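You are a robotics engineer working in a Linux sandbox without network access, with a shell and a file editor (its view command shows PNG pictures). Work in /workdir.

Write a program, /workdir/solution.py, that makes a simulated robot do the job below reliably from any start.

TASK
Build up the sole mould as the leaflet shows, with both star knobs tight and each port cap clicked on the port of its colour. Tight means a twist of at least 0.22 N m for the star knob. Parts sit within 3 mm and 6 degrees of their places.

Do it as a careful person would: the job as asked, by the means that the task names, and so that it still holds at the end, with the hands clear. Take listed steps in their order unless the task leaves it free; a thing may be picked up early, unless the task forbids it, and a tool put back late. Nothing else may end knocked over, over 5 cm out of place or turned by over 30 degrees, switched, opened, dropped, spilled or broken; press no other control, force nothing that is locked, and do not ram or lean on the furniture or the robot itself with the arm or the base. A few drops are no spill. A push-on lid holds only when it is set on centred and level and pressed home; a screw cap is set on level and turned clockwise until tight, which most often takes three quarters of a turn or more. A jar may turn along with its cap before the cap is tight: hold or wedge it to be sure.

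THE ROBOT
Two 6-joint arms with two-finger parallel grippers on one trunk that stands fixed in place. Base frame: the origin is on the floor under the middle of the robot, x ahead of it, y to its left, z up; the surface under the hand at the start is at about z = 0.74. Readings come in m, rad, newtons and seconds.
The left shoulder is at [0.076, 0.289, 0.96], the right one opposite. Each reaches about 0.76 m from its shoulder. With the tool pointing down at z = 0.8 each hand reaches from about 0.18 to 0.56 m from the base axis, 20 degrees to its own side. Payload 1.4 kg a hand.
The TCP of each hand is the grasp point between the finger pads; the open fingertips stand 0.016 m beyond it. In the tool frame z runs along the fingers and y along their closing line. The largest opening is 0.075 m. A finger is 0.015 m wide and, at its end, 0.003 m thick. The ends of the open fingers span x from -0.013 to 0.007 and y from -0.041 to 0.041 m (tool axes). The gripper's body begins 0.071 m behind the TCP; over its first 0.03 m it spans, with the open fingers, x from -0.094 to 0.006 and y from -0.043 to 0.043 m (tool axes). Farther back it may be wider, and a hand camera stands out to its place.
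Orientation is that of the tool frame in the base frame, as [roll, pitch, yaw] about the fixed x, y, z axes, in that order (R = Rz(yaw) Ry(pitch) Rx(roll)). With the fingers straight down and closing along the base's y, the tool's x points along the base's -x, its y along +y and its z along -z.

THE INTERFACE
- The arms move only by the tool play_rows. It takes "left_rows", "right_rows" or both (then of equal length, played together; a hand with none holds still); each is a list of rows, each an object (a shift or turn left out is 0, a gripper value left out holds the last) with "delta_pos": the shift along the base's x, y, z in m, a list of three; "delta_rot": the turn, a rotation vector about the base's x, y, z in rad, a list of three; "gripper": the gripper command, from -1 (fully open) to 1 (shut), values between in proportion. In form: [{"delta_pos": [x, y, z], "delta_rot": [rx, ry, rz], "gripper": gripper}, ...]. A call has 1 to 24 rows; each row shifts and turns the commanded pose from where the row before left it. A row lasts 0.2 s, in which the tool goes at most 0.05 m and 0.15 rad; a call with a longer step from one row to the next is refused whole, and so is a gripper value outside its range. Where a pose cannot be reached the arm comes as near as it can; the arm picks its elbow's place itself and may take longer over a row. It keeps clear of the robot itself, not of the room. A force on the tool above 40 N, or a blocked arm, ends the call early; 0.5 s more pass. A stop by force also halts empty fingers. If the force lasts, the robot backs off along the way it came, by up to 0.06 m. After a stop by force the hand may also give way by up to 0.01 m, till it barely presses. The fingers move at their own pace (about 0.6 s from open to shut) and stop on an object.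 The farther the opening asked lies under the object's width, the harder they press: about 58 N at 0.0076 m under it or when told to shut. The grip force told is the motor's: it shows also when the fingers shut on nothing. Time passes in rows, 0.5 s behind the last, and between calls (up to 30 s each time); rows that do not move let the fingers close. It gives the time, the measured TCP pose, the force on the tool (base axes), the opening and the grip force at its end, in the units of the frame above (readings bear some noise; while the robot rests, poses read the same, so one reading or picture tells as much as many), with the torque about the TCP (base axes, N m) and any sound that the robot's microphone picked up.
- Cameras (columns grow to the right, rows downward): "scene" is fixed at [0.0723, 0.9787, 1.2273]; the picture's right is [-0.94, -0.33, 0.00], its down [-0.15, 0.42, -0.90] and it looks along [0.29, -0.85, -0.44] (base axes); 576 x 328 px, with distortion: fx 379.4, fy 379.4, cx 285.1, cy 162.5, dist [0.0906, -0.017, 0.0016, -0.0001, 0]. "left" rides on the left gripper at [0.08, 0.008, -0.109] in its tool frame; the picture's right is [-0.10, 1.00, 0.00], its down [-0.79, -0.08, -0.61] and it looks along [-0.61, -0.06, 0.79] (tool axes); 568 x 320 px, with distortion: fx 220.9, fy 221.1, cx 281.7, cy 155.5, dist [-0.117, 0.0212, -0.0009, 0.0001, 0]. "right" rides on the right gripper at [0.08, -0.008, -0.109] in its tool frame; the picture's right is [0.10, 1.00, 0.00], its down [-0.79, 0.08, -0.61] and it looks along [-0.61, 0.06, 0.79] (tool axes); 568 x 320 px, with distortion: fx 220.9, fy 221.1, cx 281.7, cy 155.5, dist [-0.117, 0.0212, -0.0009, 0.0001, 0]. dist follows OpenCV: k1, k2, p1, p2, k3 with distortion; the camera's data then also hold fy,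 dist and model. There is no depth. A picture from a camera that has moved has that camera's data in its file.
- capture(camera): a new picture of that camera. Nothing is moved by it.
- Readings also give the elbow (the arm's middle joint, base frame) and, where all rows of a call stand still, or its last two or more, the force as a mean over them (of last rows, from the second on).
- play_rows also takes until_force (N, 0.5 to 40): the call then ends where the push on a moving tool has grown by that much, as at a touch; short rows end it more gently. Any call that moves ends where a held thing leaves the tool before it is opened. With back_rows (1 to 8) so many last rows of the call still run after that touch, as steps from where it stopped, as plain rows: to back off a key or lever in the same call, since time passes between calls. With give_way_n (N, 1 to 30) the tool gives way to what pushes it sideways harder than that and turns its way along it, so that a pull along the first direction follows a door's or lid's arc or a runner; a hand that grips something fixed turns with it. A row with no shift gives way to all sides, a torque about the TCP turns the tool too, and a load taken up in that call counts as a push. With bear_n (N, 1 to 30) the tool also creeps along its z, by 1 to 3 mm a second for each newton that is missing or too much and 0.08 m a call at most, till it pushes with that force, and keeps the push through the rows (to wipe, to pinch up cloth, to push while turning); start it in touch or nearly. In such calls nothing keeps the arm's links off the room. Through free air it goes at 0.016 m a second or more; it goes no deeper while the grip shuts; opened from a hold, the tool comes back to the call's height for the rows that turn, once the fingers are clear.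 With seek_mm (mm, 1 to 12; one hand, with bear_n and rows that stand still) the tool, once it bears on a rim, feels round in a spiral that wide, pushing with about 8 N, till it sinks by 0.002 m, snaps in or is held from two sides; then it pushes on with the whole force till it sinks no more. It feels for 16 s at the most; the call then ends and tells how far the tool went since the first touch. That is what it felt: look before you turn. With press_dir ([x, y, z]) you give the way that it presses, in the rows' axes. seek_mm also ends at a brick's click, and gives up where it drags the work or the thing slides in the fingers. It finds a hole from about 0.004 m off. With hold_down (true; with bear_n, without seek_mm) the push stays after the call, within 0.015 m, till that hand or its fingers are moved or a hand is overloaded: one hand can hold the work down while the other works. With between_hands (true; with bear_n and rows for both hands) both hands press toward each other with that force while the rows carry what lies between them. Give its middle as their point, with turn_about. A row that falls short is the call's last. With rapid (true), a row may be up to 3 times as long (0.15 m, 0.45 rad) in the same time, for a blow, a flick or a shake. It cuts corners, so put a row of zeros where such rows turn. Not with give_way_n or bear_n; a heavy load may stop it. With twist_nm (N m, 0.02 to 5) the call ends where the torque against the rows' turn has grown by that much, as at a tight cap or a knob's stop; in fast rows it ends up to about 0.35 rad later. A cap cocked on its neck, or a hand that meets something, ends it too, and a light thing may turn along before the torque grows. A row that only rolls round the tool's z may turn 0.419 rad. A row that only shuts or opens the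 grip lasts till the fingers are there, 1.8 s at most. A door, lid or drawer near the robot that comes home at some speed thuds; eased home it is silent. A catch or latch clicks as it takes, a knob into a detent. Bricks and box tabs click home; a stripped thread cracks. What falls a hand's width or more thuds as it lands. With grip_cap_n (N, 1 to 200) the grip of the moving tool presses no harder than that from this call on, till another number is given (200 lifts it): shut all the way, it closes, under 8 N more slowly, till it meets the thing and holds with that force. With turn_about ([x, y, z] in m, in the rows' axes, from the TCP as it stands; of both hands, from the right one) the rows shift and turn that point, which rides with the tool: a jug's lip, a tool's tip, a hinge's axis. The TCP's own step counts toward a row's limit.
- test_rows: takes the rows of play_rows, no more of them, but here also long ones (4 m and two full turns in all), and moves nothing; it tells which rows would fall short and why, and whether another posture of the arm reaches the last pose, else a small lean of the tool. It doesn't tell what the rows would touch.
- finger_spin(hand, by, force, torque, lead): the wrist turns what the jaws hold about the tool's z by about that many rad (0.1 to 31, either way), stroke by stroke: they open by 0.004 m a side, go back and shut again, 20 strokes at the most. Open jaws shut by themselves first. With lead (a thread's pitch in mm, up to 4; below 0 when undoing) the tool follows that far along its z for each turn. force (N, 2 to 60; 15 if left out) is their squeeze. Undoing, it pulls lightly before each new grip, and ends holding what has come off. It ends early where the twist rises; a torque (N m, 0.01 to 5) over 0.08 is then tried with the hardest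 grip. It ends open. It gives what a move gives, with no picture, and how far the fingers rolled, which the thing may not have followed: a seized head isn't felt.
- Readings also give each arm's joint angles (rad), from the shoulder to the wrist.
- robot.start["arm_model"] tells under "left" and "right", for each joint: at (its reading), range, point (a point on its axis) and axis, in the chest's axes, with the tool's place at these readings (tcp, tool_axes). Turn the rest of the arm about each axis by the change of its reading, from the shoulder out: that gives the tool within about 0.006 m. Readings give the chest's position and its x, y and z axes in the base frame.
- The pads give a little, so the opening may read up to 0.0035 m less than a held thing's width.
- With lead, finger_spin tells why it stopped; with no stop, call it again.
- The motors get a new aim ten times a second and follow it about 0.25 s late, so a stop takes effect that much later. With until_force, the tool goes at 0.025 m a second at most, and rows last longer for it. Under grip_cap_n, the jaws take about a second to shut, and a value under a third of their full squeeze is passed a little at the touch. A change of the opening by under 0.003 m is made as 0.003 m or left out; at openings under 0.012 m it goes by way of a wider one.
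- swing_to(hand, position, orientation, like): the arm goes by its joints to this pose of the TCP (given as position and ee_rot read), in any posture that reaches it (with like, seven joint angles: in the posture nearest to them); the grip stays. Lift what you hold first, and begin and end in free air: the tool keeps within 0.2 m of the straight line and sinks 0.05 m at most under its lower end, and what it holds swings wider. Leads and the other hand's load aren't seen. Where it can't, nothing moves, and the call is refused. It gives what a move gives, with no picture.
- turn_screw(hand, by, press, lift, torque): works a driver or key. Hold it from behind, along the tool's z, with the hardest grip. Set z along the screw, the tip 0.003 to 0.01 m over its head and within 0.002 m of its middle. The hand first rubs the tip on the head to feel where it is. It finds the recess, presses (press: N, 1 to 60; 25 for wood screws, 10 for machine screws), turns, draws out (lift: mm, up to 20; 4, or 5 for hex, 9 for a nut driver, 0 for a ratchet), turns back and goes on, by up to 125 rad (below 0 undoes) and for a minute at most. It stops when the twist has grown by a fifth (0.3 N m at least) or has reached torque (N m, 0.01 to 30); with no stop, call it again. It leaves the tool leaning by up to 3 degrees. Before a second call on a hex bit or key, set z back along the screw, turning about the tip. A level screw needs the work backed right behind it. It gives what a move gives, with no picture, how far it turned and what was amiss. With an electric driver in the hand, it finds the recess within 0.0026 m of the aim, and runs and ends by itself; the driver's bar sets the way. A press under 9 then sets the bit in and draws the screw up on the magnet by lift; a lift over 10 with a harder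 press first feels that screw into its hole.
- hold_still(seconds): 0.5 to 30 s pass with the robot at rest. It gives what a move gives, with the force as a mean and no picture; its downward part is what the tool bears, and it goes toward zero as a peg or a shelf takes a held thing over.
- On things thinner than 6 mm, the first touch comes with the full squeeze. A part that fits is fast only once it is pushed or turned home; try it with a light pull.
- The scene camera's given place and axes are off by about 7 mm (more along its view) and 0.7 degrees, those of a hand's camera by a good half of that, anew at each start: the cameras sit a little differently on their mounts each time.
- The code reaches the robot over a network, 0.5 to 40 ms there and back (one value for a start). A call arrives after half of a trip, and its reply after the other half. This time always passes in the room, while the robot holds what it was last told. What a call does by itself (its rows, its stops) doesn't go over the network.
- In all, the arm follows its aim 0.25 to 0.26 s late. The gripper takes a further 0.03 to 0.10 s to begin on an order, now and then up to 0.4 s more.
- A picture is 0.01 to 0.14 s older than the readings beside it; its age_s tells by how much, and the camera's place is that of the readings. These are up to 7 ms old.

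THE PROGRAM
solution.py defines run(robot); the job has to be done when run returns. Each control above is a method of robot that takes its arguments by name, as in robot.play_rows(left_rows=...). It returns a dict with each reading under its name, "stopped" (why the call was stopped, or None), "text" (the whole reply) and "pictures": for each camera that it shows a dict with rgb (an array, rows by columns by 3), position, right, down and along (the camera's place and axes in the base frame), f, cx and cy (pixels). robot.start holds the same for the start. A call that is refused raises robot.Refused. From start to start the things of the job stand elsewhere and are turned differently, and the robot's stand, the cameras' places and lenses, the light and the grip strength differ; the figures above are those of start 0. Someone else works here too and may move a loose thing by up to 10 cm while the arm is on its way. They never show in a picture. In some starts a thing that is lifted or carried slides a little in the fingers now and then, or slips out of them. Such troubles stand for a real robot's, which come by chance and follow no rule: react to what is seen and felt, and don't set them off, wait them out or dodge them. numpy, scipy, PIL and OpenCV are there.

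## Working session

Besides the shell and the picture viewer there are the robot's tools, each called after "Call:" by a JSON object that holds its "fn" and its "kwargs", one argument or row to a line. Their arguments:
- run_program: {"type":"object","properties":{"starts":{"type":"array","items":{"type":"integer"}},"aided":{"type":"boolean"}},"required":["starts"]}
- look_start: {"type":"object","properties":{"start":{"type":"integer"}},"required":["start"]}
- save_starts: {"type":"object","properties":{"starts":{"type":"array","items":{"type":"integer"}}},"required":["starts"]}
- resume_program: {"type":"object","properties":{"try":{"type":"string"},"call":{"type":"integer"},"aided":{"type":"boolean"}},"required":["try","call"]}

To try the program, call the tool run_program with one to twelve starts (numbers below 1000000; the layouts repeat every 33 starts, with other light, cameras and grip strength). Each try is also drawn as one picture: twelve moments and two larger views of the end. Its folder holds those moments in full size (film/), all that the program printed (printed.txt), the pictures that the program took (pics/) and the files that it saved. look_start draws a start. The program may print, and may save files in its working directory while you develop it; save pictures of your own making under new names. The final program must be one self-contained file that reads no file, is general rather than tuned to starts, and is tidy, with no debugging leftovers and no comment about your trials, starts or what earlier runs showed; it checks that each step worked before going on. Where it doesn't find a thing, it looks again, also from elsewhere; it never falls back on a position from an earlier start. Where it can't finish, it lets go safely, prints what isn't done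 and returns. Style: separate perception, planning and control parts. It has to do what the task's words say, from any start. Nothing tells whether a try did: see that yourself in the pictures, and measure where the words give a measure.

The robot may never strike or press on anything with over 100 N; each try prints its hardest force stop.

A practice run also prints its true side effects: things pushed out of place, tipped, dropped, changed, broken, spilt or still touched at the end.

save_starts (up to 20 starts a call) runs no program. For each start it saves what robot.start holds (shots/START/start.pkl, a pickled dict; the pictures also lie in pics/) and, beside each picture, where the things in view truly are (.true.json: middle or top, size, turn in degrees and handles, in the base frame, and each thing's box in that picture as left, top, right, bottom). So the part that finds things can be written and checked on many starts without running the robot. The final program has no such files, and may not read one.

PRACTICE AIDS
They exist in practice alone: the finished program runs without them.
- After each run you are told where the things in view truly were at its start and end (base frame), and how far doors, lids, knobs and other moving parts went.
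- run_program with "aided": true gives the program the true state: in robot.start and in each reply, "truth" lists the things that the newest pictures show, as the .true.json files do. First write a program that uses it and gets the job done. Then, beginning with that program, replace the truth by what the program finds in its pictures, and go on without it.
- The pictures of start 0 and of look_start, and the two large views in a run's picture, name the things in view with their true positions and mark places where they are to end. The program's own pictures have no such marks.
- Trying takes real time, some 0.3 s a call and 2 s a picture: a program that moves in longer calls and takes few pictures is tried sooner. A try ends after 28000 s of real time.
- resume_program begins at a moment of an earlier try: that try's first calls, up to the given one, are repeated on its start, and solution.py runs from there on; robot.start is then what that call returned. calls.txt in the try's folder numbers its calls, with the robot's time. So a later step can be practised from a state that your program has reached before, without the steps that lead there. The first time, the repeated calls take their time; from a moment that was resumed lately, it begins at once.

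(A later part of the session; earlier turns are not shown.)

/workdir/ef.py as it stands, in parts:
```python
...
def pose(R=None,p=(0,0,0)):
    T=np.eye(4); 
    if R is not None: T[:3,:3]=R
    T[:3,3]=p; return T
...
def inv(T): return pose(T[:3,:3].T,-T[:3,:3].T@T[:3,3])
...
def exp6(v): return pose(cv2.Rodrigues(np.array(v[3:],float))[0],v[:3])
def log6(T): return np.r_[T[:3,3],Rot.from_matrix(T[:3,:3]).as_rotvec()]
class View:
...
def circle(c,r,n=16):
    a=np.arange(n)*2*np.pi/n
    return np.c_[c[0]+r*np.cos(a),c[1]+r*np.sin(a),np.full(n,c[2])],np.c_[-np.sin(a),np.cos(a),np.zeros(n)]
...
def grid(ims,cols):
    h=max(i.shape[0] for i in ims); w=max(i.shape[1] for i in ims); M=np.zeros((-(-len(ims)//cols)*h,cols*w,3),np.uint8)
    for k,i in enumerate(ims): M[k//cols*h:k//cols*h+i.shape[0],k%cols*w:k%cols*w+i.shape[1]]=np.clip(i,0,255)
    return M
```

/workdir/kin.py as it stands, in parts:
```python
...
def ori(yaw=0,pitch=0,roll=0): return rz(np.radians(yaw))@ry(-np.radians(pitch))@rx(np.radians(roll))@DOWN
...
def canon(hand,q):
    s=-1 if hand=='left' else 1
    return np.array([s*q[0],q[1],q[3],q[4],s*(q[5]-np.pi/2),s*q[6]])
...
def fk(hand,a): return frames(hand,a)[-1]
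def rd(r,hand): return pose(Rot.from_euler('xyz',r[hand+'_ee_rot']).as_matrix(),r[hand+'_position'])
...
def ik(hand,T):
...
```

```bash
cd /workdir; cat m4.py; cat m5.py; cat m9.py; cat m10.py
```

```text
from kin import *
import sys
np.set_printoptions(precision=1,suppress=True,linewidth=200)
P,sole=pickle.load(open('b1_2.2.pkl','rb'))
holes=[circle((x,y,0),.0054,12) for x in(-.08,.08) for y in (-.042,.042)]
discs=[circle((x,-.056,0),.0135,12) for x in(-.118,.118)]
def basemodel(T):
    cam=inv(T)[:3,3]
    X,Tn=poly([(-.135,-.075),(.135,-.075),(.135,.075),(-.135,.075)],0,.006); nr=np.c_[Tn[:,1],-Tn[:,0],Tn[:,2]]
    X[((cam-X)*nr).sum(1)>0,2]=-.02
    return cat(sole,*holes,*discs,(X,Tn))
def lin(v): v.img=((v.rgb/255)**2.2*510).astype(np.float32); return v
def coarse(v,T,M,mask,R=30):
    g=cv2.GaussianBlur(v.rgb.astype(np.float32).mean(2),(0,0),1.5); gx=cv2.Sobel(g,-1,1,0)/8; gy=cv2.Sobel(g,-1,0,1)/8
    m=np.hypot(gx,gy)+3; gx=gx/m*~mask; gy=gy/m*~mask; G=np.dstack([gx,gy])
    best=(-1,None)
    for a in np.radians(np.arange(-7,7.1,.5)):
      for b in np.radians(np.arange(-7,7.1,.5)):
        T2=exp6([0,0,0,a,b,0])@T; uv=v.px(app(T2,M[0][::2])); t=v.px(app(T2,M[0][::2]+1e-4*M[1][::2]))-uv; t/=np.linalg.norm(t,axis=1)[:,None]
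        s=cv2.remap(G,uv[None,:,0].astype('f'),uv[None,:,1].astype('f'),cv2.INTER_LINEAR)[0]
        sc=abs(s[:,0]*t[:,1]-s[:,1]*t[:,0]).sum()
        if sc>best[0]: best=(sc,T2)
    return best[1]
if __name__=='__main__':
  for run in sys.argv[1:]:
    D=pickle.load(open(f'runs/{run}/log.pkl','rb')); L=D['log']
    b=[t for t in D['start']['truth'] if t['name']=='mould base'][0]
    Tb=pose(rz(np.radians(b['yaw'])),(*b['centre'][:2],.76)); out=[]
    for hand in('left','right'):
        mask=fingers([l for l in L if l['hand']==hand])
        for i,l in enumerate(L):
            if l['hand']!=hand or l['tag']!='base': continue
            v=lin(View(l['pic'])); T=inv(v.T)@Tb; T=coarse(v,T,basemodel(T),mask)
            T,r,ok=fit(v,T,*basemodel(T),rngs=(8,6,4,3),mask=mask,sig=[.02]*3+[.05]*3)
            T,r,ok=fit(v,T,*basemodel(T),rngs=(3,2,1.5,1.5),mask=mask)
            n=(ok&(abs(r)<.3)).sum()
            e=log6(Tb@inv(T)@inv(pose(v.T[:3,:3],(0,0,0))))
            tcp=(Tb@inv(T)@inv(v.T)@rd(l['r'],hand))[:3,3]-l['r'][hand+'_position']
            if i%3==0: print(hand,i,n,(e[:3]-v.T[:3,3])*1000,np.degrees(e[3:]),tcp*1000,np.degrees(canon(hand,l['r'][hand+'_joint angles'])).round())
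            out.append(dict(hand=hand,i=i,n=n,Tcb=T,Tb=Tb,Tc=v.T,Tt=rd(l['r'],hand),a=canon(hand,l['r'][hand+'_joint angles']),r=l['r']))
    pickle.dump(out,open(f'cal_{run}.pkl','wb'))
from kin import *
from scipy.optimize import least_squares
import sys
np.set_printoptions(precision=1,suppress=True,linewidth=200)
MASS=[(1,(0,0,.13),1.2),(2,(-.05,0,.13),1.0),(3,(0,0,.04),.45),(4,(0,0,.02),.4),(5,(0,0,.07),.7)]
AX=[2,1,1,1,0,2]
def grav(hand,a):
    F=frames(hand,a); tau=np.zeros(6)
    for k,c,m in MASS:
        p=app(F[k],c)
        for j in range(k+1): tau[j]+=np.cross(p-F[j][:3,3],[0,0,-9.81*m])@F[j][:3,AX[j]]
    return tau
def run(name,mode,verbose=False):
    D=[d for d in pickle.load(open(f'cal_{name}.pkl','rb')) if d['n']>170]
    for hand in('left','right'):
        E=[d for d in D if d['hand']==hand]
        for d in E: d['a']=ik(hand,d['Tt']) if ik(hand,d['Tt']) is not None else d['a']; d['tau']=grav(hand,d['a']); d['Tm']=inv(d['Tt'])@d['Tc']
        def res(x):
            R=[]
            for d in E:
                dq=x[:6].copy()
                if 'c' in mode: dq=dq+x[15:21]*d['tau']
                if 'b' in mode: dq=dq+x[21:27]*np.tanh(d['tau']/.05)
                Tt=fk(hand,d['a']+dq)@inv(fk(hand,d['a']))@d['Tt']
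                if 'm' in mode: S=pose(None,(.06,.3 if hand=='left' else -.3,.9)); Tt=S@exp6(x[27:33])@inv(S)@Tt
                Tc=Tt@d['Tm']@exp6(x[6:12]); Tb=d['Tb']@exp6([x[12],x[13],0,0,0,x[14]])
                e=log6(inv(d['Tm'])@inv(Tt)@Tb@inv(d['Tcb'])@inv(exp6(x[6:12])))
                Te=Tb@inv(d['Tcb'])@inv(d['Tm']@exp6(x[6:12]))
                e=np.r_[Te[:3,3]-Tt[:3,3],Rot.from_matrix(Te[:3,:3]@Tt[:3,:3].T).as_rotvec()]
                R.append(e/([.001]*3+[.004]*3))
            return np.r_[np.ravel(R),x/([.05]*6+[.003]*3+[.006]*3+[.0004,.0004,.006]+[.01]*6+[.01]*6+[.004]*3+[.02]*3)]
        s=least_squares(res,np.zeros(33),loss='soft_l1',x_scale=.01); x=s.x; r=res(x)[:6*len(E)].reshape(-1,6)*([1]*3+[.23]*3)
        print(name,hand,mode,len(E),'rms',np.round(1.48*np.median(abs(r),0),2).tolist(),'max',abs(r).max(0))
        print('   dq',np.degrees(x[:6]),'cam',x[6:9]*1e3,np.degrees(x[9:12]),'c',x[15:21]*1e3,'b',np.degrees(x[21:27]),'m',x[27:30]*1e3,np.degrees(x[30:33]))
        if verbose: print(np.c_[r,np.degrees([d['a'] for d in E])])
if __name__=='__main__':
  for n in ('008_start5','008_start15','008_start18'):
    for mode in ('','cb','cbm'): run(n,mode)
from kin import *
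from m5 import grav
from scipy.optimize import least_squares
np.set_printoptions(precision=1,suppress=True,linewidth=220)
def tool(hand,a,Tt,x):
    S=pose(None,(.06,.3 if hand=='left' else -.3,.96))
    return S@exp6(x[6:12])@inv(S)@fk(hand,a+x[:6]+x[18:24]*grav(hand,a))@inv(fk(hand,a))@Tt
def calib(E,hand):
    sig=np.r_[[.05]*6,[.01]*3,[.02]*3,[.004]*3,[.006]*3,[1e-5,.002,.002,.01,.01,1e-5]]
    def res(v):
        x=v*sig; R=[]
        for d in E:
            Tt=tool(hand,d['a'],d['Tt'],x); Te=d['Tb']@inv(d['Tcb'])@inv(inv(d['Tt'])@d['Tc']@exp6(x[12:18]))
            R.append(np.r_[Te[:3,3]-Tt[:3,3],cv2.Rodrigues(Te[:3,:3]@Tt[:3,:3].T)[0].ravel()]/([.0005]*3+[.002]*3))
        return np.r_[np.ravel(R),v]
    return least_squares(res,np.zeros(24),loss='soft_l1',max_nfev=25).x*sig
if __name__=='__main__':
    ims=[]
    for name in('008_start15',):
        C=pickle.load(open(f'cal_{name}.pkl','rb')); L=pickle.load(open(f'runs/{name}/log.pkl','rb'))['log']
        for hand,tag,box,z in(('left','plates',(.26,.66,.22,.62),.748),('right','parts',(.26,.66,-.40,0),.748),('right','parts',(.46,.66,-.40,0),.762)):
            x=calib([d for d in C if d['hand']==hand and d['n']>170],hand); mask=fingers([l for l in L if l['hand']==hand]); A=[]
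            for l in L:
                if l['hand']!=hand or l['tag']!=tag: continue
                v=View(l['pic']); Tt=rd(l['r'],hand); Tc=tool(hand,canon(hand,l['r'][hand+'_joint angles']),Tt,x)@inv(Tt)@v.T@exp6(x[12:18])
                im,ok,uv=v.rect(inv(Tc),*box,z,.0005); ok&=v.samp(uv,mask.astype(np.float32))<.1; im[~ok]=np.nan; A.append(im)
            m=np.nan_to_num(np.nanmedian(A,0)).clip(0,255).astype(np.uint8)[:,:,::-1].copy(); ims.append(m)
            b=(m[...,2].astype(int)-m[...,0]>(12 if z<.75 else 38)).astype(np.uint8); b=cv2.morphologyEx(b,cv2.MORPH_CLOSE,np.ones((5,5)))
            c=max(cv2.findContours(b,cv2.RETR_EXTERNAL,cv2.CHAIN_APPROX_NONE)[0],key=cv2.contourArea); (cx,cy),(w,h),a=cv2.minAreaRect(c)
            print(box[0]+(cx+.5)*.0005,box[3]-(cy+.5)*.0005,w/2,h/2,a)
    cv2.imwrite('v/a.png',np.hstack([i[:800] for i in ims]))
from m9 import *
def rect(w,d,z0,z1,cam,cx=0,cy=0,sides=(0,1,2,3),n=24):
    P=np.array([(-w/2,-d/2),(w/2,-d/2),(w/2,d/2),(-w/2,d/2)])+[cx,cy]; X=[];T=[]
    for k in sides:
        a,b=P[k],P[(k+1)%4]; t=(np.arange(n)+.5)/n; tt=(b-a)/np.linalg.norm(b-a); z=z0 if (cam[:2]-a)@[tt[1],-tt[0]]>0 else z1
        X.append(np.c_[a+t[:,None]*(b-a),np.full(n,z)]); T.append(np.tile([*tt,0],(n,1)))
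    return np.vstack(X),np.vstack(T)
for name,pb,qb in(('008_start15',(.4475,-.2025,0),(.444,.392,-13)),('008_start5',(.4475,-.1525,0),(.444,.459,6)),('008_start18',(.3975,-.2025,0),(.394,.431,-9))):
    C=pickle.load(open(f'cal_{name}.pkl','rb')); L=pickle.load(open(f'runs/{name}/log.pkl','rb'))['log']; V=[]
    for hand in('left','right'):
        x=calib([d for d in C if d['hand']==hand and d['n']>170],hand); mask=fingers([l for l in L if l['hand']==hand])
        for l in L:
            if l['hand']!=hand: continue
            v=View(l['pic']); v.img=((v.rgb/255)**2.2*510).astype(np.float32); Tt=rd(l['r'],hand); v.Tc=tool(hand,canon(hand,l['r'][hand+'_joint angles']),Tt,x)@inv(Tt)@v.T@exp6(x[12:18]); v.mask=mask; v.tag=l['tag']; V.append(v)
    ims=[]
    for nm,p0,dims in(('parts',pb,(.29,.255)),('plates',qb,(.305,.26))):
        x=np.array([p0[0],p0[1],np.radians(p0[2]),*dims,0])
        def mod(x,v):
            T=inv(v.Tc)@pose(rz(x[2]),(x[0],x[1],.748+x[5])); return T,rect(x[3],x[4],-.008-x[5],0,inv(T)[:3,3])
        for rng in(12,8,5,3,2,2):
            obs=[]
            for v in V:
                T,M=mod(x,v); q,n,ok,d=measure(v,T,*M,rng,v.mask); Xc=app(T,M[0]); obs.append((q,n,ok&(Xc[:,2]>.05)&(np.linalg.norm(Xc,axis=1)<.4)&(np.hypot(Xc[:,0],Xc[:,1])<1.6*Xc[:,2])))
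            def res(x):
                R=[]
                for v,(q,n,ok) in zip(V,obs):
                    T,M=mod(x,v); R.append((((v.px(app(T,M[0]))-q)*n).sum(1))[ok])
                return np.concatenate(R)
            x=least_squares(res,x,loss='cauchy',f_scale=.2*rng,x_scale=.001,max_nfev=10).x
        print(name,nm,x*1e3,np.median(abs(res(x))))
        if nm=='parts':
            Tb=pose(rz(x[2]),(x[0],x[1],.748))
            for z in(.012,.014,.016):
                A=[]
                for v in V:
                    if v.tag!='parts': continue
                    im,ok,uv=v.rect(inv(v.Tc)@Tb,.08,.16,-.14,.14,z,.0004); ok&=v.samp(uv,v.mask.astype(np.float32))<.1; im[~ok]=np.nan; A.append(im)
                ims.append(np.nan_to_num(np.nanmedian(A,0))[:,:,::-1])
    cv2.imwrite(f'v/r_{name}.png',grid(ims,3))
cv2.imwrite('v/a.png',np.hstack([cv2.imread(f'v/r_008_start{k}.png') for k in(15,5,18)]))
```

View /workdir/start0/pics/000_scene.png

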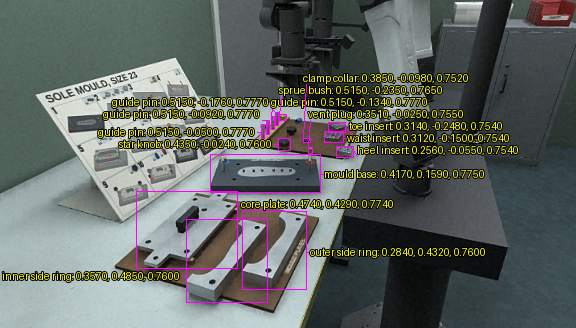

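```bash
cd /workdir; cat m8.py; cat mont.py; cat up.py; python -c "
import json
print(json.dumps(json.load(open('shots/0/pics/000_scene.true.json')))[:3500])
"; ls runs
```

```text
from kin import *
from scipy.optimize import least_squares
np.set_printoptions(precision=1,suppress=True,linewidth=200)
L=pickle.load(open('runs/009_start15/log.pkl','rb'))['log'][:10]
cam={'left':np.array([-1.3,-1.7,3.5,-3.7,9,4.8]),'right':np.array([1.4,4.1,3.7,-3.5,0,0])}
V=[]
for l in L:
    v=View(l['pic']); v.img=((v.rgb/255)**2.2*2500).astype(np.float32); h=l['hand']
    v.h=h; v.w=l['r'][h+'_grip_width']; v.Tm=inv(rd(l['r'],h))@v.T; V.append(v)
for h in cam:
    T=exp6(np.mean([log6(v.Tm) for v in V if v.h==h],0))
    for v in V:
        if v.h==h: v.Tm=T
# x,t,z in mm
outer=np.array([(7,2.7,14),(7,3.2,6),(7,4,-2),(7,5.5,-10),(7,9,-20),(7,13,-32),(7,18,-45),(7,22,-58),(7,22,-69)],float)
inner=np.array([(7,.3,14.5),(2,0,15.5),(-4,0,15),(-11,0,8),(-19,0,0),(-30,0,-11),(-45,0,-24),(-60,0,-36)],float)
def curve(P,n=3):
    t=(np.arange(n)+.5)/n; X=(P[:-1,None]+t[None,:,None]*(P[1:]-P[:-1])[:,None]).reshape(-1,3); T=np.repeat(P[1:]-P[:-1],n,0); return X,T/np.linalg.norm(T,axis=1)[:,None]
def model(o,i,w,camy):
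    Ms=[];use=[]
    for s in(-1,1):
        f=lambda P:np.c_[P[:,0],s*(w*500+P[:,1]),P[:,2]]*1e-3
        tip=np.array([i[0]+[0,.6,0],o[0]-[0,.6,0]]); tip[:,2]=i[0,2]+.3
        for P,vis in((o,1),(i,s*(s*w/2-camy)>.008)):
            m=curve(f(P)); Ms.append(m); use.append(np.full(len(m[0]),vis))
        m=curve(f(tip),1); Ms.append(m); use.append([1])
    return cat(*Ms),np.concatenate(use)
x0=np.r_[outer[:,:2].ravel(),inner[:,[0,2]].ravel(),inner[0,1],0,cam['left'],cam['right']]; x=x0.copy()
sig=np.r_[np.tile([3,5],9),np.tile([2,2],8),.5,.5,[.3]*3+[1.5]*3,[3]*3+[3]*3]
def un(x):
    o=outer.copy(); o[:,:2]=x[:18].reshape(-1,2); i=inner.copy(); i[:,[0,2]]=x[18:34].reshape(-1,2); i[:,1]=x[35]; i[0,1]=x[34]
    return o,i,{'left':x[36:42],'right':x[42:48]}
for rng in (8,6,4,3,2,2,2):
    o,i,c=un(x); obs=[]
    for v in V:
        T=inv(v.Tm@exp6(c[v.h]*1e-3)); M,use=model(o,i,v.w,inv(T)[1,3]); q,n,ok,d=measure(v,T,*M,rng); obs.append((q,n,ok*use))
    def res(x):
        o,i,c=un(x); R=[]
        for v,(q,n,ok) in zip(V,obs):
            T=inv(v.Tm@exp6(c[v.h]*1e-3)); M,_=model(o,i,v.w,0); R.append(((v.px(app(T,M[0]))-q)*n).sum(1)*ok/(.15*rng))
        return np.r_[np.concatenate(R),(x-x0)/sig]
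    s=least_squares(res,x,loss='cauchy',max_nfev=8); x=s.x; r=res(x)[:-48]*.15*rng; print(rng,np.median(abs(r[r!=0])).round(3))
o,i,c=un(x); print(o.round(1).tolist(),i.round(1).tolist(),c)
ims=[]
for v in (V[0],V[1],V[6],V[7]):
    T=inv(v.Tm@exp6(c[v.h]*1e-3)); M,use=model(o,i,v.w,inv(T)[1,3]); ims.append(draw(v,[(app(T,M[0][use>0]),(0,255,0))],3,(125,105,450,255)))
cv2.imwrite('v/a.png',grid(ims,2))
import sys,cv2,numpy as np
# mont.py out cols scale files...
out=sys.argv[1]; cols=int(sys.argv[2]); s=float(sys.argv[3]); fs=sys.argv[4:]
ims=[]
for f in fs:
    im=cv2.imread(f); im=cv2.resize(im,None,fx=s,fy=s,interpolation=cv2.INTER_CUBIC if s>1 else cv2.INTER_AREA)
    cv2.putText(im,f[-28:],(3,12),cv2.FONT_HERSHEY_SIMPLEX,0.4,(0,255,255),1); ims.append(im)
h=max(i.shape[0] for i in ims); w=max(i.shape[1] for i in ims)
rows=(len(ims)+cols-1)//cols
M=np.zeros((rows*h,cols*w,3),np.uint8)
for k,i in enumerate(ims): M[k//cols*h:k//cols*h+i.shape[0],k%cols*w:k%cols*w+i.shape[1]]=i
cv2.imwrite(out,M)
import sys,cv2
# up.py in out scale [x0 y0 x1 y1]
im=cv2.imread(sys.argv[1]); s=float(sys.argv[3])
if len(sys.argv)>4:
    x0,y0,x1,y1=map(int,sys.argv[4:8]); im=im[y0:y1,x0:x1]
cv2.imwrite(sys.argv[2],cv2.resize(im,None,fx=s,fy=s,interpolation=cv2.INTER_CUBIC))
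{"time_s": 0.0, "things": [{"name": "mould base", "centre": [0.417, 0.159, 0.775], "size": [0.27, 0.15, 0.07], "yaw": 19.0, "tilt": 0, "foot_top_z": [0.74, 0.81], "box": [210, 154, 320, 192]}, {"name": "outer side ring", "centre": [0.284, 0.432, 0.76], "size": [0.19, 0.055, 0.024], "yaw": -91.0, "tilt": 0, "foot_top_z": [0.748, 0.772], "box": [242, 211, 306, 289]}, {"name": "inner side ring", "centre": [0.357, 0.485, 0.76], "size": [0.19, 0.055, 0.024], "yaw": 86.0, "tilt": 0, "foot_top_z": [0.748, 0.772], "box": [186, 219, 267, 302]}, {"name": "core plate", "centre": [0.474, 0.429, 0.774], "size": [0.254, 0.11, 0.043], "yaw": -91.0, "tilt": 0, "foot_top_z": [0.753, 0.796], "box": [136, 191, 237, 268]}, {"name": "heel insert", "centre": [0.256, -0.055, 0.754], "size": [0.047, 0.046, 0.012], "yaw": -180.0, "tilt": 0, "foot_top_z": [0.748, 0.76], "box": [336, 146, 353, 157]}, {"name": "waist insert", "centre": [0.312, -0.15, 0.754], "size": [0.049, 0.057, 0.012], "yaw": -90.0, "tilt": 0, "foot_top_z": [0.748, 0.76], "box": [324, 131, 343, 142]}, {"name": "toe insert", "centre": [0.314, -0.248, 0.754], "size": [0.053, 0.058, 0.012], "yaw": -139.0, "tilt": 0, "foot_top_z": [0.748, 0.76], "box": [328, 122, 345, 132]}, {"name": "vent plug", "centre": [0.351, -0.025, 0.755], "size": [0.014, 0.014, 0.014], "yaw": 126.0, "tilt": 0, "foot_top_z": [0.748, 0.761], "box": [308, 147, 312, 153]}, {"name": "guide pin", "centre": [0.515, -0.05, 0.777], "size": [0.01, 0.01, 0.058], "yaw": -90.0, "tilt": 0, "foot_top_z": [0.748, 0.806], "box": [261, 124, 264, 138]}, {"name": "guide pin", "centre": [0.515, -0.092, 0.777], "size": [0.01, 0.01, 0.058], "yaw": -90.0, "tilt": 0, "foot_top_z": [0.748, 0.806], "box": [266, 120, 269, 134]}, {"name": "guide pin", "centre": [0.515, -0.134, 0.777], "size":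 [0.01, 0.01, 0.058], "yaw": -90.0, "tilt": 0, "foot_top_z": [0.748, 0.806], "box": [271, 116, 274, 129]}, {"name": "guide pin", "centre": [0.515, -0.176, 0.777], "size": [0.01, 0.01, 0.058], "yaw": -90.0, "tilt": 0, "foot_top_z": [0.748, 0.806], "box": [275, 112, 278, 125]}, {"name": "sprue bush", "centre": [0.515, -0.235, 0.765], "size": [0.024, 0.024, 0.022], "yaw": -90.0, "tilt": 0, "foot_top_z": [0.754, 0.776], "box": [279, 114, 286, 120]}, {"name": "clamp collar", "centre": [0.385, -0.098, 0.752], "size": [0.024, 0.024, 0.008], "yaw": -90.0, "tilt": 0, "foot_top_z": [0.748, 0.756], "box": [303, 138, 310, 142]}, {"name": "clamp collar", "centre": [0.567, -0.186, 0.744], "size": [0.024, 0.024, 0.008], "yaw": -56.0, "tilt": 0, "foot_top_z": [0.74, 0.748]}, {"name": "star knob", "centre": [0.435, -0.024, 0.76], "size": [0.034, 0.034, 0.025], "yaw": 116.0, "tilt": 0, "foot_top_z": [0.748, 0.773], "box": [278, 138, 290, 150]}]}
002_start1
004_start0
005_start33
006_start0
007_start0
008_start15
008_start18
008_start5
009_start15
```

```bash
cd /workdir; python - <<'E'
from kin import *
D=pickle.load(open('runs/007_start0/log.pkl','rb')); L=D['log']
print(D.keys(), L[0].keys())
for i,l in enumerate(L): print(i,l['hand'],l.get('tag'),np.round(l['r'][l['hand']+'_position'],2),end=' | ')
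cv2.imwrite('v/a.png',grid([L[i]['pic']['rgb'][:,:,::-1] for i in (2,6,15,17,19,21,23,26,29,32,35,38)],3))
E
```

```text
dict_keys(['log', 'start']) dict_keys(['hand', 'r', 'pic'])
0 left None [0.42 0.16 0.89] | 1 left None [0.42 0.16 0.89] | 2 left None [0.42 0.16 0.89] | 3 left None [0.42 0.16 0.89] | 4 left None [0.42 0.17 0.89] | 5 left None [0.32 0.11 0.83] | 6 left None [0.3  0.12 0.83] | 7 left None [0.32 0.13 0.84] | 8 left None [0.42 0.15 0.84] | 9 left None [0.41 0.16 0.83] | 10 left None [0.42 0.17 0.84] | 11 left None [0.53 0.19 0.84] | 12 left None [0.51 0.19 0.83] | 13 left None [0.53 0.2  0.83] | 14 left None [0.31 0.43 0.85] | 15 left None [0.26 0.43 0.85] | 16 left None [0.28 0.43 0.86] | 17 left None [0.38 0.48 0.85] | 18 left None [0.34 0.49 0.85] | 19 left None [0.36 0.48 0.86] | 20 left None [0.45 0.43 0.85] | 21 left None [0.47 0.43 0.86] | 22 right None [ 0.27 -0.05  0.8 ] | 23 right None [ 0.25 -0.06  0.8 ] | 24 right None [ 0.33 -0.14  0.8 ] | 25 right None [ 0.31 -0.15  0.8 ] | 26 right None [ 0.33 -0.24  0.8 ] | 27 right None [ 0.31 -0.25  0.8 ] | 28 right None [ 0.37 -0.02  0.8 ] | 29 right None [ 0.35 -0.03  0.8 ] | 30 right None [ 0.4  -0.09  0.79] | 31 right None [ 0.38 -0.1   0.79] | 32 right None [ 0.43 -0.03  0.81] | 33 right None [ 0.27 -0.16  0.8 ] | 34 right None [ 0.25 -0.17  0.81] | 35 right None [ 0.47 -0.23  0.8 ] | 36 right None [ 0.45 -0.24  0.8 ] | 37 right None [ 0.51 -0.24  0.82] | 38 right None [ 0.49 -0.24  0.81] | 39 right None [ 0.51 -0.11  0.84] | 40 right None [ 0.5  -0.11  0.83] | 
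```

View /workdir/v/a.png

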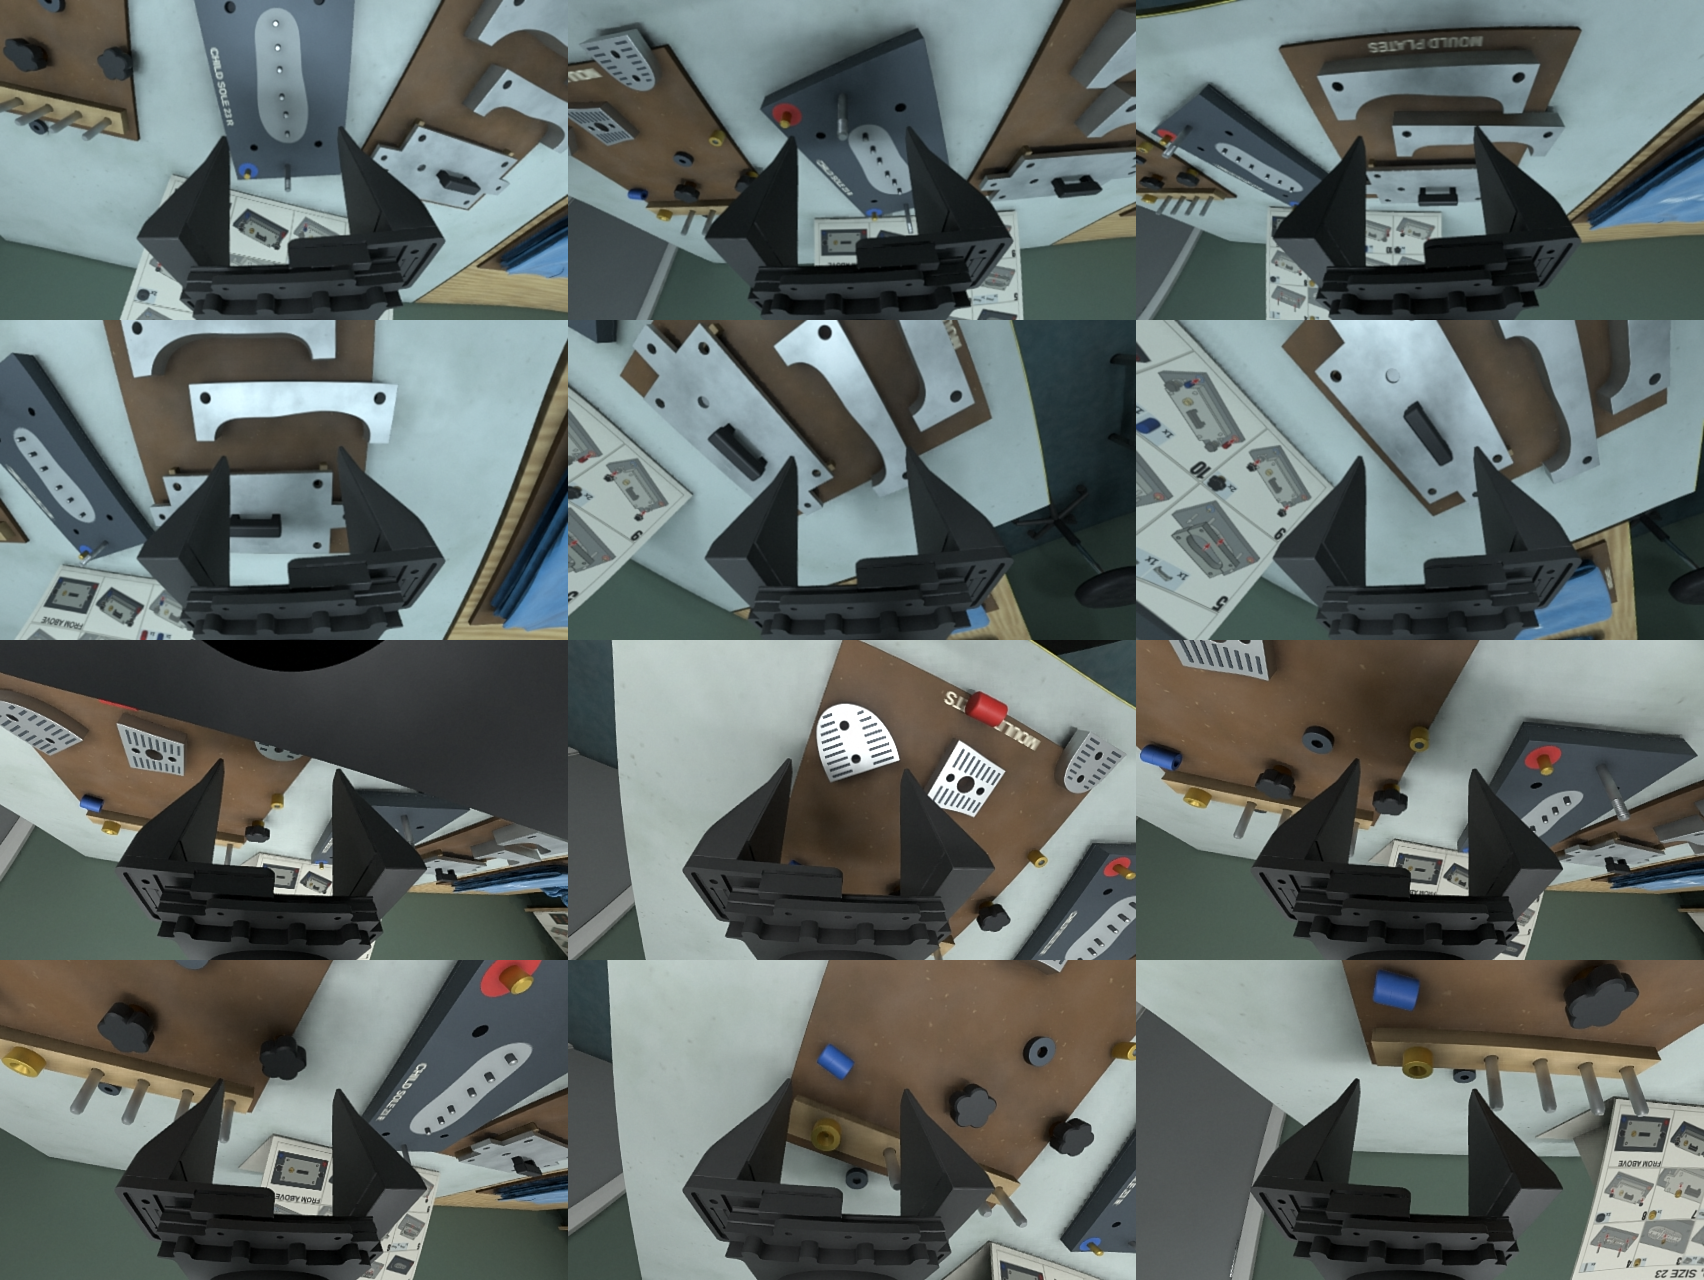

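```bash
cd /workdir; cat > solution.py <<'E'
import sys; sys.path.insert(0,'/workdir')
from kin import *
def run(robot):
    log=[]
    for h in ('left','right'):
        r=robot.start if h=='left' else robot.hold_still(seconds=.5)
        a=ik(h,rd(r,h)); 
        def step(b,n=1):
            nonlocal a
            rows=[]
            for k in range(n):
                T0=fk(h,a+(b-a)*k/n); T1=fk(h,a+(b-a)*(k+1)/n)
                rows.append(dict(delta_pos=(T1[:3,3]-T0[:3,3]).tolist(),delta_rot=Rot.from_matrix(T1[:3,:3]@T0[:3,:3].T).as_rotvec().tolist()))
            r=robot.play_rows(**{h+'_rows':rows}); a=b
            log.append((h,b,ik(h,rd(r,h)),r['clock'],r[h+'_wrist_force']))
        step(ik(h,pose(ori(0),(.42,.2 if h=='left' else -.2,.9))),8)
        a0=a.copy()
        for k in list(range(1,9))+list(range(7,-9,-1))+list(range(-7,9)):
            step(a0+k*np.array([.002,.002,.002,.004,.004,.004]))
        for k in range(4):
            r=robot.hold_still(seconds=2); log.append((h,a,ik(h,rd(r,h)),r['clock'],r[h+'_wrist_force']))
        rng=np.random.default_rng(0)
        for k in range(40): step(a0+rng.normal(size=6)*.02,rng.integers(1,3))
    pickle.dump(log,open('log.pkl','wb'))
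E
```

```text
(no output)
```

Call:
{"fn": "run_program", "kwargs": {
  "starts": [0,5]
}}

```text
start 0: the program ran to its end; ended at 151 s after 171 calls; force stops 0; side effects: none; picture: runs/010_start0/film.png
truly, at the start (base frame, m): mould base middle [0.417, 0.159, 0.775], turned 19.0 degrees; outer side ring middle [0.284, 0.432, 0.76], turned -91.0 degrees; inner side ring middle [0.357, 0.485, 0.76], turned 86.0 degrees; core plate middle [0.474, 0.429, 0.774], turned -91.0 degrees; heel insert middle [0.256, -0.055, 0.754], turned -180.0 degrees; waist insert middle [0.312, -0.15, 0.754], turned -90.0 degrees; toe insert middle [0.314, -0.248, 0.754], turned -139.0 degrees; vent plug middle [0.351, -0.025, 0.755], turned 126.0 degrees; guide pin middle [0.515, -0.05, 0.777], turned -90.0 degrees; guide pin middle [0.515, -0.092, 0.777], turned -90.0 degrees; guide pin middle [0.515, -0.134, 0.777], turned -90.0 degrees; guide pin middle [0.515, -0.176, 0.777], turned -90.0 degrees; sprue bush middle [0.515, -0.235, 0.765], turned -90.0 degrees; clamp collar middle [0.385, -0.098, 0.752], turned -90.0 degrees; clamp collar middle [0.567, -0.186, 0.744], turned -56.0 degrees; star knob middle [0.435, -0.024, 0.76], turned 116.0 degrees
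truly, at the end (base frame, m): mould base middle [0.417, 0.159, 0.775], turned 19.0 degrees; outer side ring middle [0.284, 0.432, 0.76], turned -91.0 degrees; inner side ring middle [0.357, 0.485, 0.76], turned 86.0 degrees; core plate middle [0.474, 0.429, 0.774], turned -91.0 degrees; heel insert middle [0.256, -0.055, 0.754], turned -180.0 degrees; waist insert middle [0.312, -0.15, 0.754], turned -90.0 degrees; toe insert middle [0.314, -0.248, 0.754], turned -139.0 degrees; vent plug middle [0.351, -0.025, 0.755], turned 126.0 degrees; guide pin middle [0.515, -0.05, 0.777], turned -90.0 degrees; guide pin middle [0.515, -0.092, 0.777], turned -90.0 degrees; guide pin middle [0.515, -0.134, 0.777], turned -90.0 degrees; guide pin middle [0.515, -0.176, 0.777], turned -90.0 degrees; sprue bush middle [0.515, -0.235, 0.765], turned -90.0 degrees; clamp collar middle [0.385, -0.098, 0.752], turned -90.0 degrees; clamp collar middle [0.567, -0.186, 0.744], turned -56.0 degrees; star knob middle [0.435, -0.024, 0.76], turned 116.0 degrees

start 5: the program ran to its end; ended at 153 s after 171 calls; force stops 0; side effects: none; picture: runs/010_start5/film.png
truly, at the start (base frame, m): mould base middle [0.484, 0.154, 0.775], turned -87.0 degrees; outer side ring middle [0.342, 0.449, 0.76], turned -84.0 degrees; inner side ring middle [0.425, 0.458, 0.76], turned -84.0 degrees; core plate middle [0.53, 0.468, 0.774], turned -84.0 degrees; heel insert middle [0.51, -0.26, 0.754], turned -19.0 degrees; waist insert middle [0.362, -0.15, 0.754], turned -90.0 degrees; toe insert middle [0.32, -0.245, 0.754], turned -129.0 degrees; vent plug middle [0.445, -0.111, 0.755], turned -51.0 degrees; guide pin middle [0.565, -0.05, 0.777], turned -90.0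 degrees; guide pin middle [0.565, -0.092, 0.777], turned -90.0 degrees; guide pin middle [0.565, -0.134, 0.777], turned -90.0 degrees; guide pin middle [0.565, -0.176, 0.777], turned -90.0 degrees; sprue bush middle [0.447, -0.207, 0.759], turned 113.0 degrees; clamp collar middle [0.482, -0.011, 0.748], turned -84.0 degrees; clamp collar middle [0.624, -0.222, 0.744], turned -3.0 degrees; star knob middle [0.498, -0.06, 0.76], turned -90.0 degrees
truly, at the end (base frame, m): mould base middle [0.484, 0.154, 0.775], turned -87.0 degrees; outer side ring middle [0.342, 0.449, 0.76], turned -84.0 degrees; inner side ring middle [0.425, 0.458, 0.76], turned -84.0 degrees; core plate middle [0.53, 0.468, 0.774], turned -84.0 degrees; heel insert middle [0.51, -0.26, 0.754], turned -19.0 degrees; waist insert middle [0.362, -0.15, 0.754], turned -90.0 degrees; toe insert middle [0.32, -0.245, 0.754], turned -129.0 degrees; vent plug middle [0.445, -0.111, 0.755], turned -51.0 degrees; guide pin middle [0.565, -0.05, 0.777], turned -90.0 degrees; guide pin middle [0.565, -0.092, 0.777], turned -90.0 degrees; guide pin middle [0.565, -0.134, 0.777], turned -90.0 degrees; guide pin middle [0.565, -0.176, 0.777], turned -90.0 degrees; sprue bush middle [0.447, -0.207, 0.759], turned 113.0 degrees; clamp collar middle [0.482, -0.011, 0.748], turned -84.0 degrees; clamp collar middle [0.624, -0.222, 0.744], turned -3.0 degrees; star knob middle [0.498, -0.06, 0.76], turned -90.0 degrees
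```

```bash
cd /workdir; cat > plt.py <<'E'
import numpy as np, cv2
def plot(series,w=420,h=260,title=''):
    im=np.full((h,w,3),255,np.uint8); X=np.concatenate([np.asarray(s[0],float) for s in series]); Y=np.concatenate([np.asarray(s[1],float) for s in series])
    x0,x1,y0,y1=X.min(),X.max()+1e-9,Y.min(),Y.max()+1e-9
    cols=[(200,0,0),(0,0,220),(0,150,0),(0,140,200),(150,0,150),(0,0,0)]
    for k,s in enumerate(series):
        P=np.c_[10+(np.asarray(s[0])-x0)/(x1-x0)*(w-20),h-15-(np.asarray(s[1])-y0)/(y1-y0)*(h-35)].astype(np.int32)
        if len(s)<3: cv2.polylines(im,[P],False,cols[k%6],1,cv2.LINE_AA)
        for p in P: cv2.circle(im,tuple(map(int,p)),2,cols[k%6],-1)
    cv2.putText(im,f'{title} x[{x0:.3g},{x1:.3g}] y[{y0:.3g},{y1:.3g}]',(4,13),0,.42,(0,0,0),1); return im
E
python - <<'E'
from kin import *; from plt import plot
np.set_printoptions(precision=1,suppress=True,linewidth=200)
ims=[]
for s,h in((0,'left'),(5,'right')):
    L=[l for l in pickle.load(open(f'runs/010_start{s}/log.pkl','rb')) if l[0]==h]
    C=np.array([l[1] for l in L])*1e3; Q=np.array([l[2] for l in L])*1e3
    for j in range(6): ims.append(plot([(C[:45,j]-C[0,j],Q[:45,j]-C[0,j]),(C[45:,j]-C[0,j],Q[45:,j]-C[0,j],0)],400,240,f'{h} j{j}'))
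    print((Q-C)[39:46]); print(np.diff([l[3] for l in L])[:5])
cv2.imwrite('v/a.png',grid(ims,3))
E
```

```text
[[-0.6 -3.7  2.4 -1.9  1.7 -3.8]
 [-3.8 -5.  -0.7 -2.1 -3.   0.1]
 [-3.1 -3.7 -2.  -0.4 -1.6 -1.1]
 [-2.9 -4.1 -0.9 -1.1 -1.6 -1. ]
 [-2.9 -4.1 -0.9 -1.1 -1.6 -1. ]
 [-2.9 -4.1 -0.9 -1.1 -1.6 -1. ]
 [ 4.  -1.9  7.6 -4.7  7.1  2.9]]
[0.8 0.7 0.7 0.7 0.7]
[[-1.4 -1.1  2.5 -4.8 -2.5 -2. ]
 [-4.8 -2.7  3.7 -4.1 -3.7 -2.5]
 [-2.3 -1.   0.8 -1.5 -2.  -3. ]
 [-2.1 -0.9  0.6 -1.4 -2.  -2.7]
 [-2.1 -0.9  0.6 -1.4 -2.  -2.7]
 [-2.1 -0.9  0.6 -1.4 -2.  -2.7]
 [ 0.8 11.6 -2.5  5.9  4.4 -0.4]]
[0.8 0.7 0.7 0.7 0.9]
```

View /workdir/v/a.png

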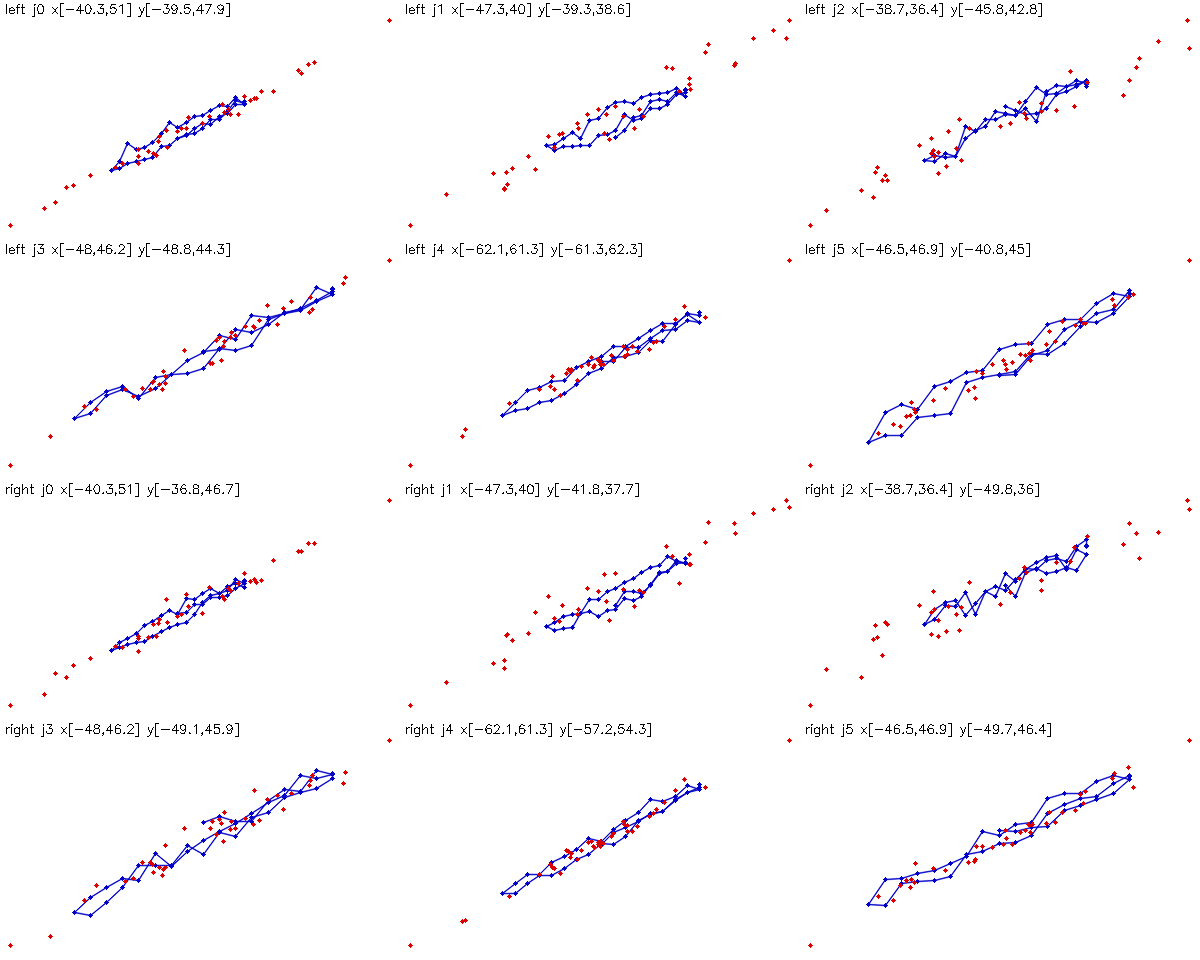

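```bash
cd /workdir; python - <<'E'
from kin import *
np.set_printoptions(precision=2,suppress=True,linewidth=200)
L=pickle.load(open('runs/008_start5/log.pkl','rb'))['log']
for h in('left','right'):
    E=[l for l in L if l['hand']==h]
    print(E[0]['r'][h+'_position'],E[0]['r'][h+'_ee_rot'],E[0]['r'][h+'_joint angles'],E[0]['pic']['position'],E[0]['pic']['right'])
    Tm=exp6(np.mean([log6(inv(rd(l['r'],h))@View(l['pic']).T) for l in E],0))
    A=np.array([log6(inv(fk(h,canon(h,l['r'][h+'_joint angles'])))@rd(l['r'],h)) for l in E])*1e3
    B=np.array([log6(inv(rd(l['r'],h))@View(l['pic']).T@inv(Tm)) for l in E])*1e3
    C=np.array([log6(inv(fk(h,canon(h,l['r'][h+'_joint angles'])))@View(l['pic']).T@inv(Tm)) for l in E])*1e3
    print('joints vs pose',A.mean(0),A.std(0)); print('pose vs cam',B.std(0)); print('joints vs cam',C.std(0))
L=[l for l in pickle.load(open(f'runs/010_start0/log.pkl','rb')) if l[0]=='left']
for l in L[:30]: print(np.r_[(fk('left',l[2])-fk('left',l[1]))[:3,3],log6(fk('left',l[2])@inv(fk('left',l[1])))[3:]]*1e3)
E
```

```text
[0.4222, 0.1492, 0.9399] [3.051, -0.028, 2.109] [0.492, 0.607, 0.0, 1.199, 1.312, 1.663, -0.545] [0.38 0.21 1.05] [0.9  0.42 0.09]
joints vs pose [-0.37 -0.08 -0.04  0.11 -0.08 -0.11] [0.25 0.3  0.3  1.03 0.87 1.18]
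pose vs cam [0.87 0.51 0.32 0.82 0.72 0.66]
joints vs cam [0.82 0.53 0.41 1.02 0.61 0.91]
[0.4284, 0.0565, 0.8707] [2.974, 0.52, -2.093] [0.688, 0.759, 0.0, 1.25, 0.695, 1.236, -0.33] [ 0.39 -0.06  0.92] [-0.93  0.34  0.1 ]
joints vs pose [-0.34 -0.01 -0.05  0.07  0.17 -0.12] [0.23 0.25 0.33 1.06 0.84 1.06]
pose vs cam [0.45 0.21 0.21 1.03 0.81 0.63]
joints vs cam [0.52 0.25 0.39 0.95 0.75 0.79]
[-2.   -0.8   1.2  -0.41  2.    0.59]
[-0.25 -1.04  1.5   1.59 -4.72  3.58]
[-0.7  -1.18  1.47 -1.53  0.59  0.41]
[ 1.16 -1.01  1.94  0.57 -8.11  2.33]
[ 0.71 -1.83  0.78 -0.24 -4.77 -4.7 ]
[-0.53 -1.15  0.41  0.08 -0.43 -2.76]
[ 0.53 -1.26  1.32  2.35 -7.09  1.05]
[-0.82 -0.47  1.21  2.84  0.29  2.92]
[  0.84  -0.67   1.79   5.14 -10.36  -2.34]
[ 0.48  0.13  0.11 -2.2  -2.64 -1.78]
[-0.07 -0.26 -0.28 -0.58 -1.05 -3.8 ]
[-1.23  0.05 -0.99 -2.86  5.6   1.37]
[-1.79  0.37 -1.42 -2.1   9.25 -2.62]
[ 0.06  0.19  0.64 -2.36  3.91 -4.59]
[-0.1   0.72 -1.03 -1.51  3.59  0.41]
[-1.65  0.36 -1.5  -3.55 12.3  -3.55]
[-1.4   0.7  -2.8  -1.56 12.   -5.58]
[-1.15  1.85 -2.81 -2.38 12.73  3.58]
[-1.3   0.9  -2.64 -3.22 10.47 -2.48]
[-1.15  0.86 -2.39  0.98 10.25 -4.46]
[-0.79  0.33 -1.65 -3.72  5.01 -6.66]
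[-0.23  0.3  -0.54 -3.42  7.78  0.26]
[-1.07  2.18 -1.03 -4.05 12.58 -1.89]
[-0.91  0.57 -0.75 -1.51  9.43 -7.9 ]
[-0.94  0.16 -1.98  2.    9.31 -0.82]
[-0.41 -0.33 -0.65  1.53  3.46 -0.73]
[-0.47 -0.02  0.27  4.03  3.68  3.5 ]
[ 0.27 -0.4   1.26  3.67 -1.15 -1.45]
[ 0.51 -0.67  0.35  5.34 -4.93  0.66]
[ 0.15 -1.14  0.81  5.06 -5.72  2.67]
```

```bash
cd /workdir; cat > solution.py <<'E'
import sys; sys.path.insert(0,'/workdir')
from kin import *
def run(robot):
    log=[]; h='left'; r=robot.start; a=ik(h,rd(r,h))
    def rec(tag,r): log.append(dict(tag=tag,a=a,r={k:v for k,v in r.items() if k!='pictures'},pic=robot.capture(camera=h)['pictures'][h]))
    def step(b,n=1,z=0):
        nonlocal a
        rows=[]
        for k in range(n):
            T0=fk(h,a+(b-a)*k/n); T1=fk(h,a+(b-a)*(k+1)/n)
            rows.append(dict(delta_pos=(T1[:3,3]-T0[:3,3]).tolist(),delta_rot=Rot.from_matrix(T1[:3,:3]@T0[:3,:3].T).as_rotvec().tolist()))
        r=robot.play_rows(**{h+'_rows':rows+[dict(delta_pos=[0,0,0])]*z}); a=b; return r
    P=lambda x,y,z:ik(h,pose(ori(19),(.44+x*1e-3,.17+y*1e-3,.86+z*1e-3)))
    rec('go',step(P(0,0,0),8))
    for k in range(4): rec('zero',step(a))
    for k in range(3): rec('hold',robot.hold_still(seconds=1))
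    for k in range(1,9): rec('z',step(P(0,0,-k)))
    for k in range(9,17): rec('z+3',step(P(0,0,-k),1,3))
    for k in range(1,9): rec('x',step(P(k*.5,0,-16)))
    for k in range(1,9): rec('y',step(P(4,k*.5,-16)))
    for k in range(1,7): rec('tiny',step(P(4,4+k*.02,-16)))
    pickle.dump(log,open('log.pkl','wb'))
E
```

```text
(no output)
```

Call:
{"fn": "run_program", "kwargs": {
  "starts": [0]
}}

```text
start 0: the program ran to its end; ended at 42 s after 92 calls; force stops 0; side effects: none; picture: runs/011_start0/film.png
truly, at the start (base frame, m): mould base middle [0.417, 0.159, 0.775], turned 19.0 degrees; outer side ring middle [0.284, 0.432, 0.76], turned -91.0 degrees; inner side ring middle [0.357, 0.485, 0.76], turned 86.0 degrees; core plate middle [0.474, 0.429, 0.774], turned -91.0 degrees; heel insert middle [0.256, -0.055, 0.754], turned -180.0 degrees; waist insert middle [0.312, -0.15, 0.754], turned -90.0 degrees; toe insert middle [0.314, -0.248, 0.754], turned -139.0 degrees; vent plug middle [0.351, -0.025, 0.755], turned 126.0 degrees; guide pin middle [0.515, -0.05, 0.777], turned -90.0 degrees; guide pin middle [0.515, -0.092, 0.777], turned -90.0 degrees; guide pin middle [0.515, -0.134, 0.777], turned -90.0 degrees; guide pin middle [0.515, -0.176, 0.777], turned -90.0 degrees; sprue bush middle [0.515, -0.235, 0.765], turned -90.0 degrees; clamp collar middle [0.385, -0.098, 0.752], turned -90.0 degrees; clamp collar middle [0.567, -0.186, 0.744], turned -56.0 degrees; star knob middle [0.435, -0.024, 0.76], turned 116.0 degrees
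truly, at the end (base frame, m): mould base middle [0.417, 0.159, 0.775], turned 19.0 degrees; outer side ring middle [0.284, 0.432, 0.76], turned -91.0 degrees; inner side ring middle [0.357, 0.485, 0.76], turned 86.0 degrees; core plate middle [0.474, 0.429, 0.774], turned -91.0 degrees; heel insert middle [0.256, -0.055, 0.754], turned -180.0 degrees; waist insert middle [0.312, -0.15, 0.754], turned -90.0 degrees; toe insert middle [0.314, -0.248, 0.754], turned -139.0 degrees; vent plug middle [0.351, -0.025, 0.755], turned 126.0 degrees; guide pin middle [0.515, -0.05, 0.777], turned -90.0 degrees; guide pin middle [0.515, -0.092, 0.777], turned -90.0 degrees; guide pin middle [0.515, -0.134, 0.777], turned -90.0 degrees; guide pin middle [0.515, -0.176, 0.777], turned -90.0 degrees; sprue bush middle [0.515, -0.235, 0.765], turned -90.0 degrees; clamp collar middle [0.385, -0.098, 0.752], turned -90.0 degrees; clamp collar middle [0.567, -0.186, 0.744], turned -56.0 degrees; star knob middle [0.435, -0.024, 0.76], turned 116.0 degrees
```

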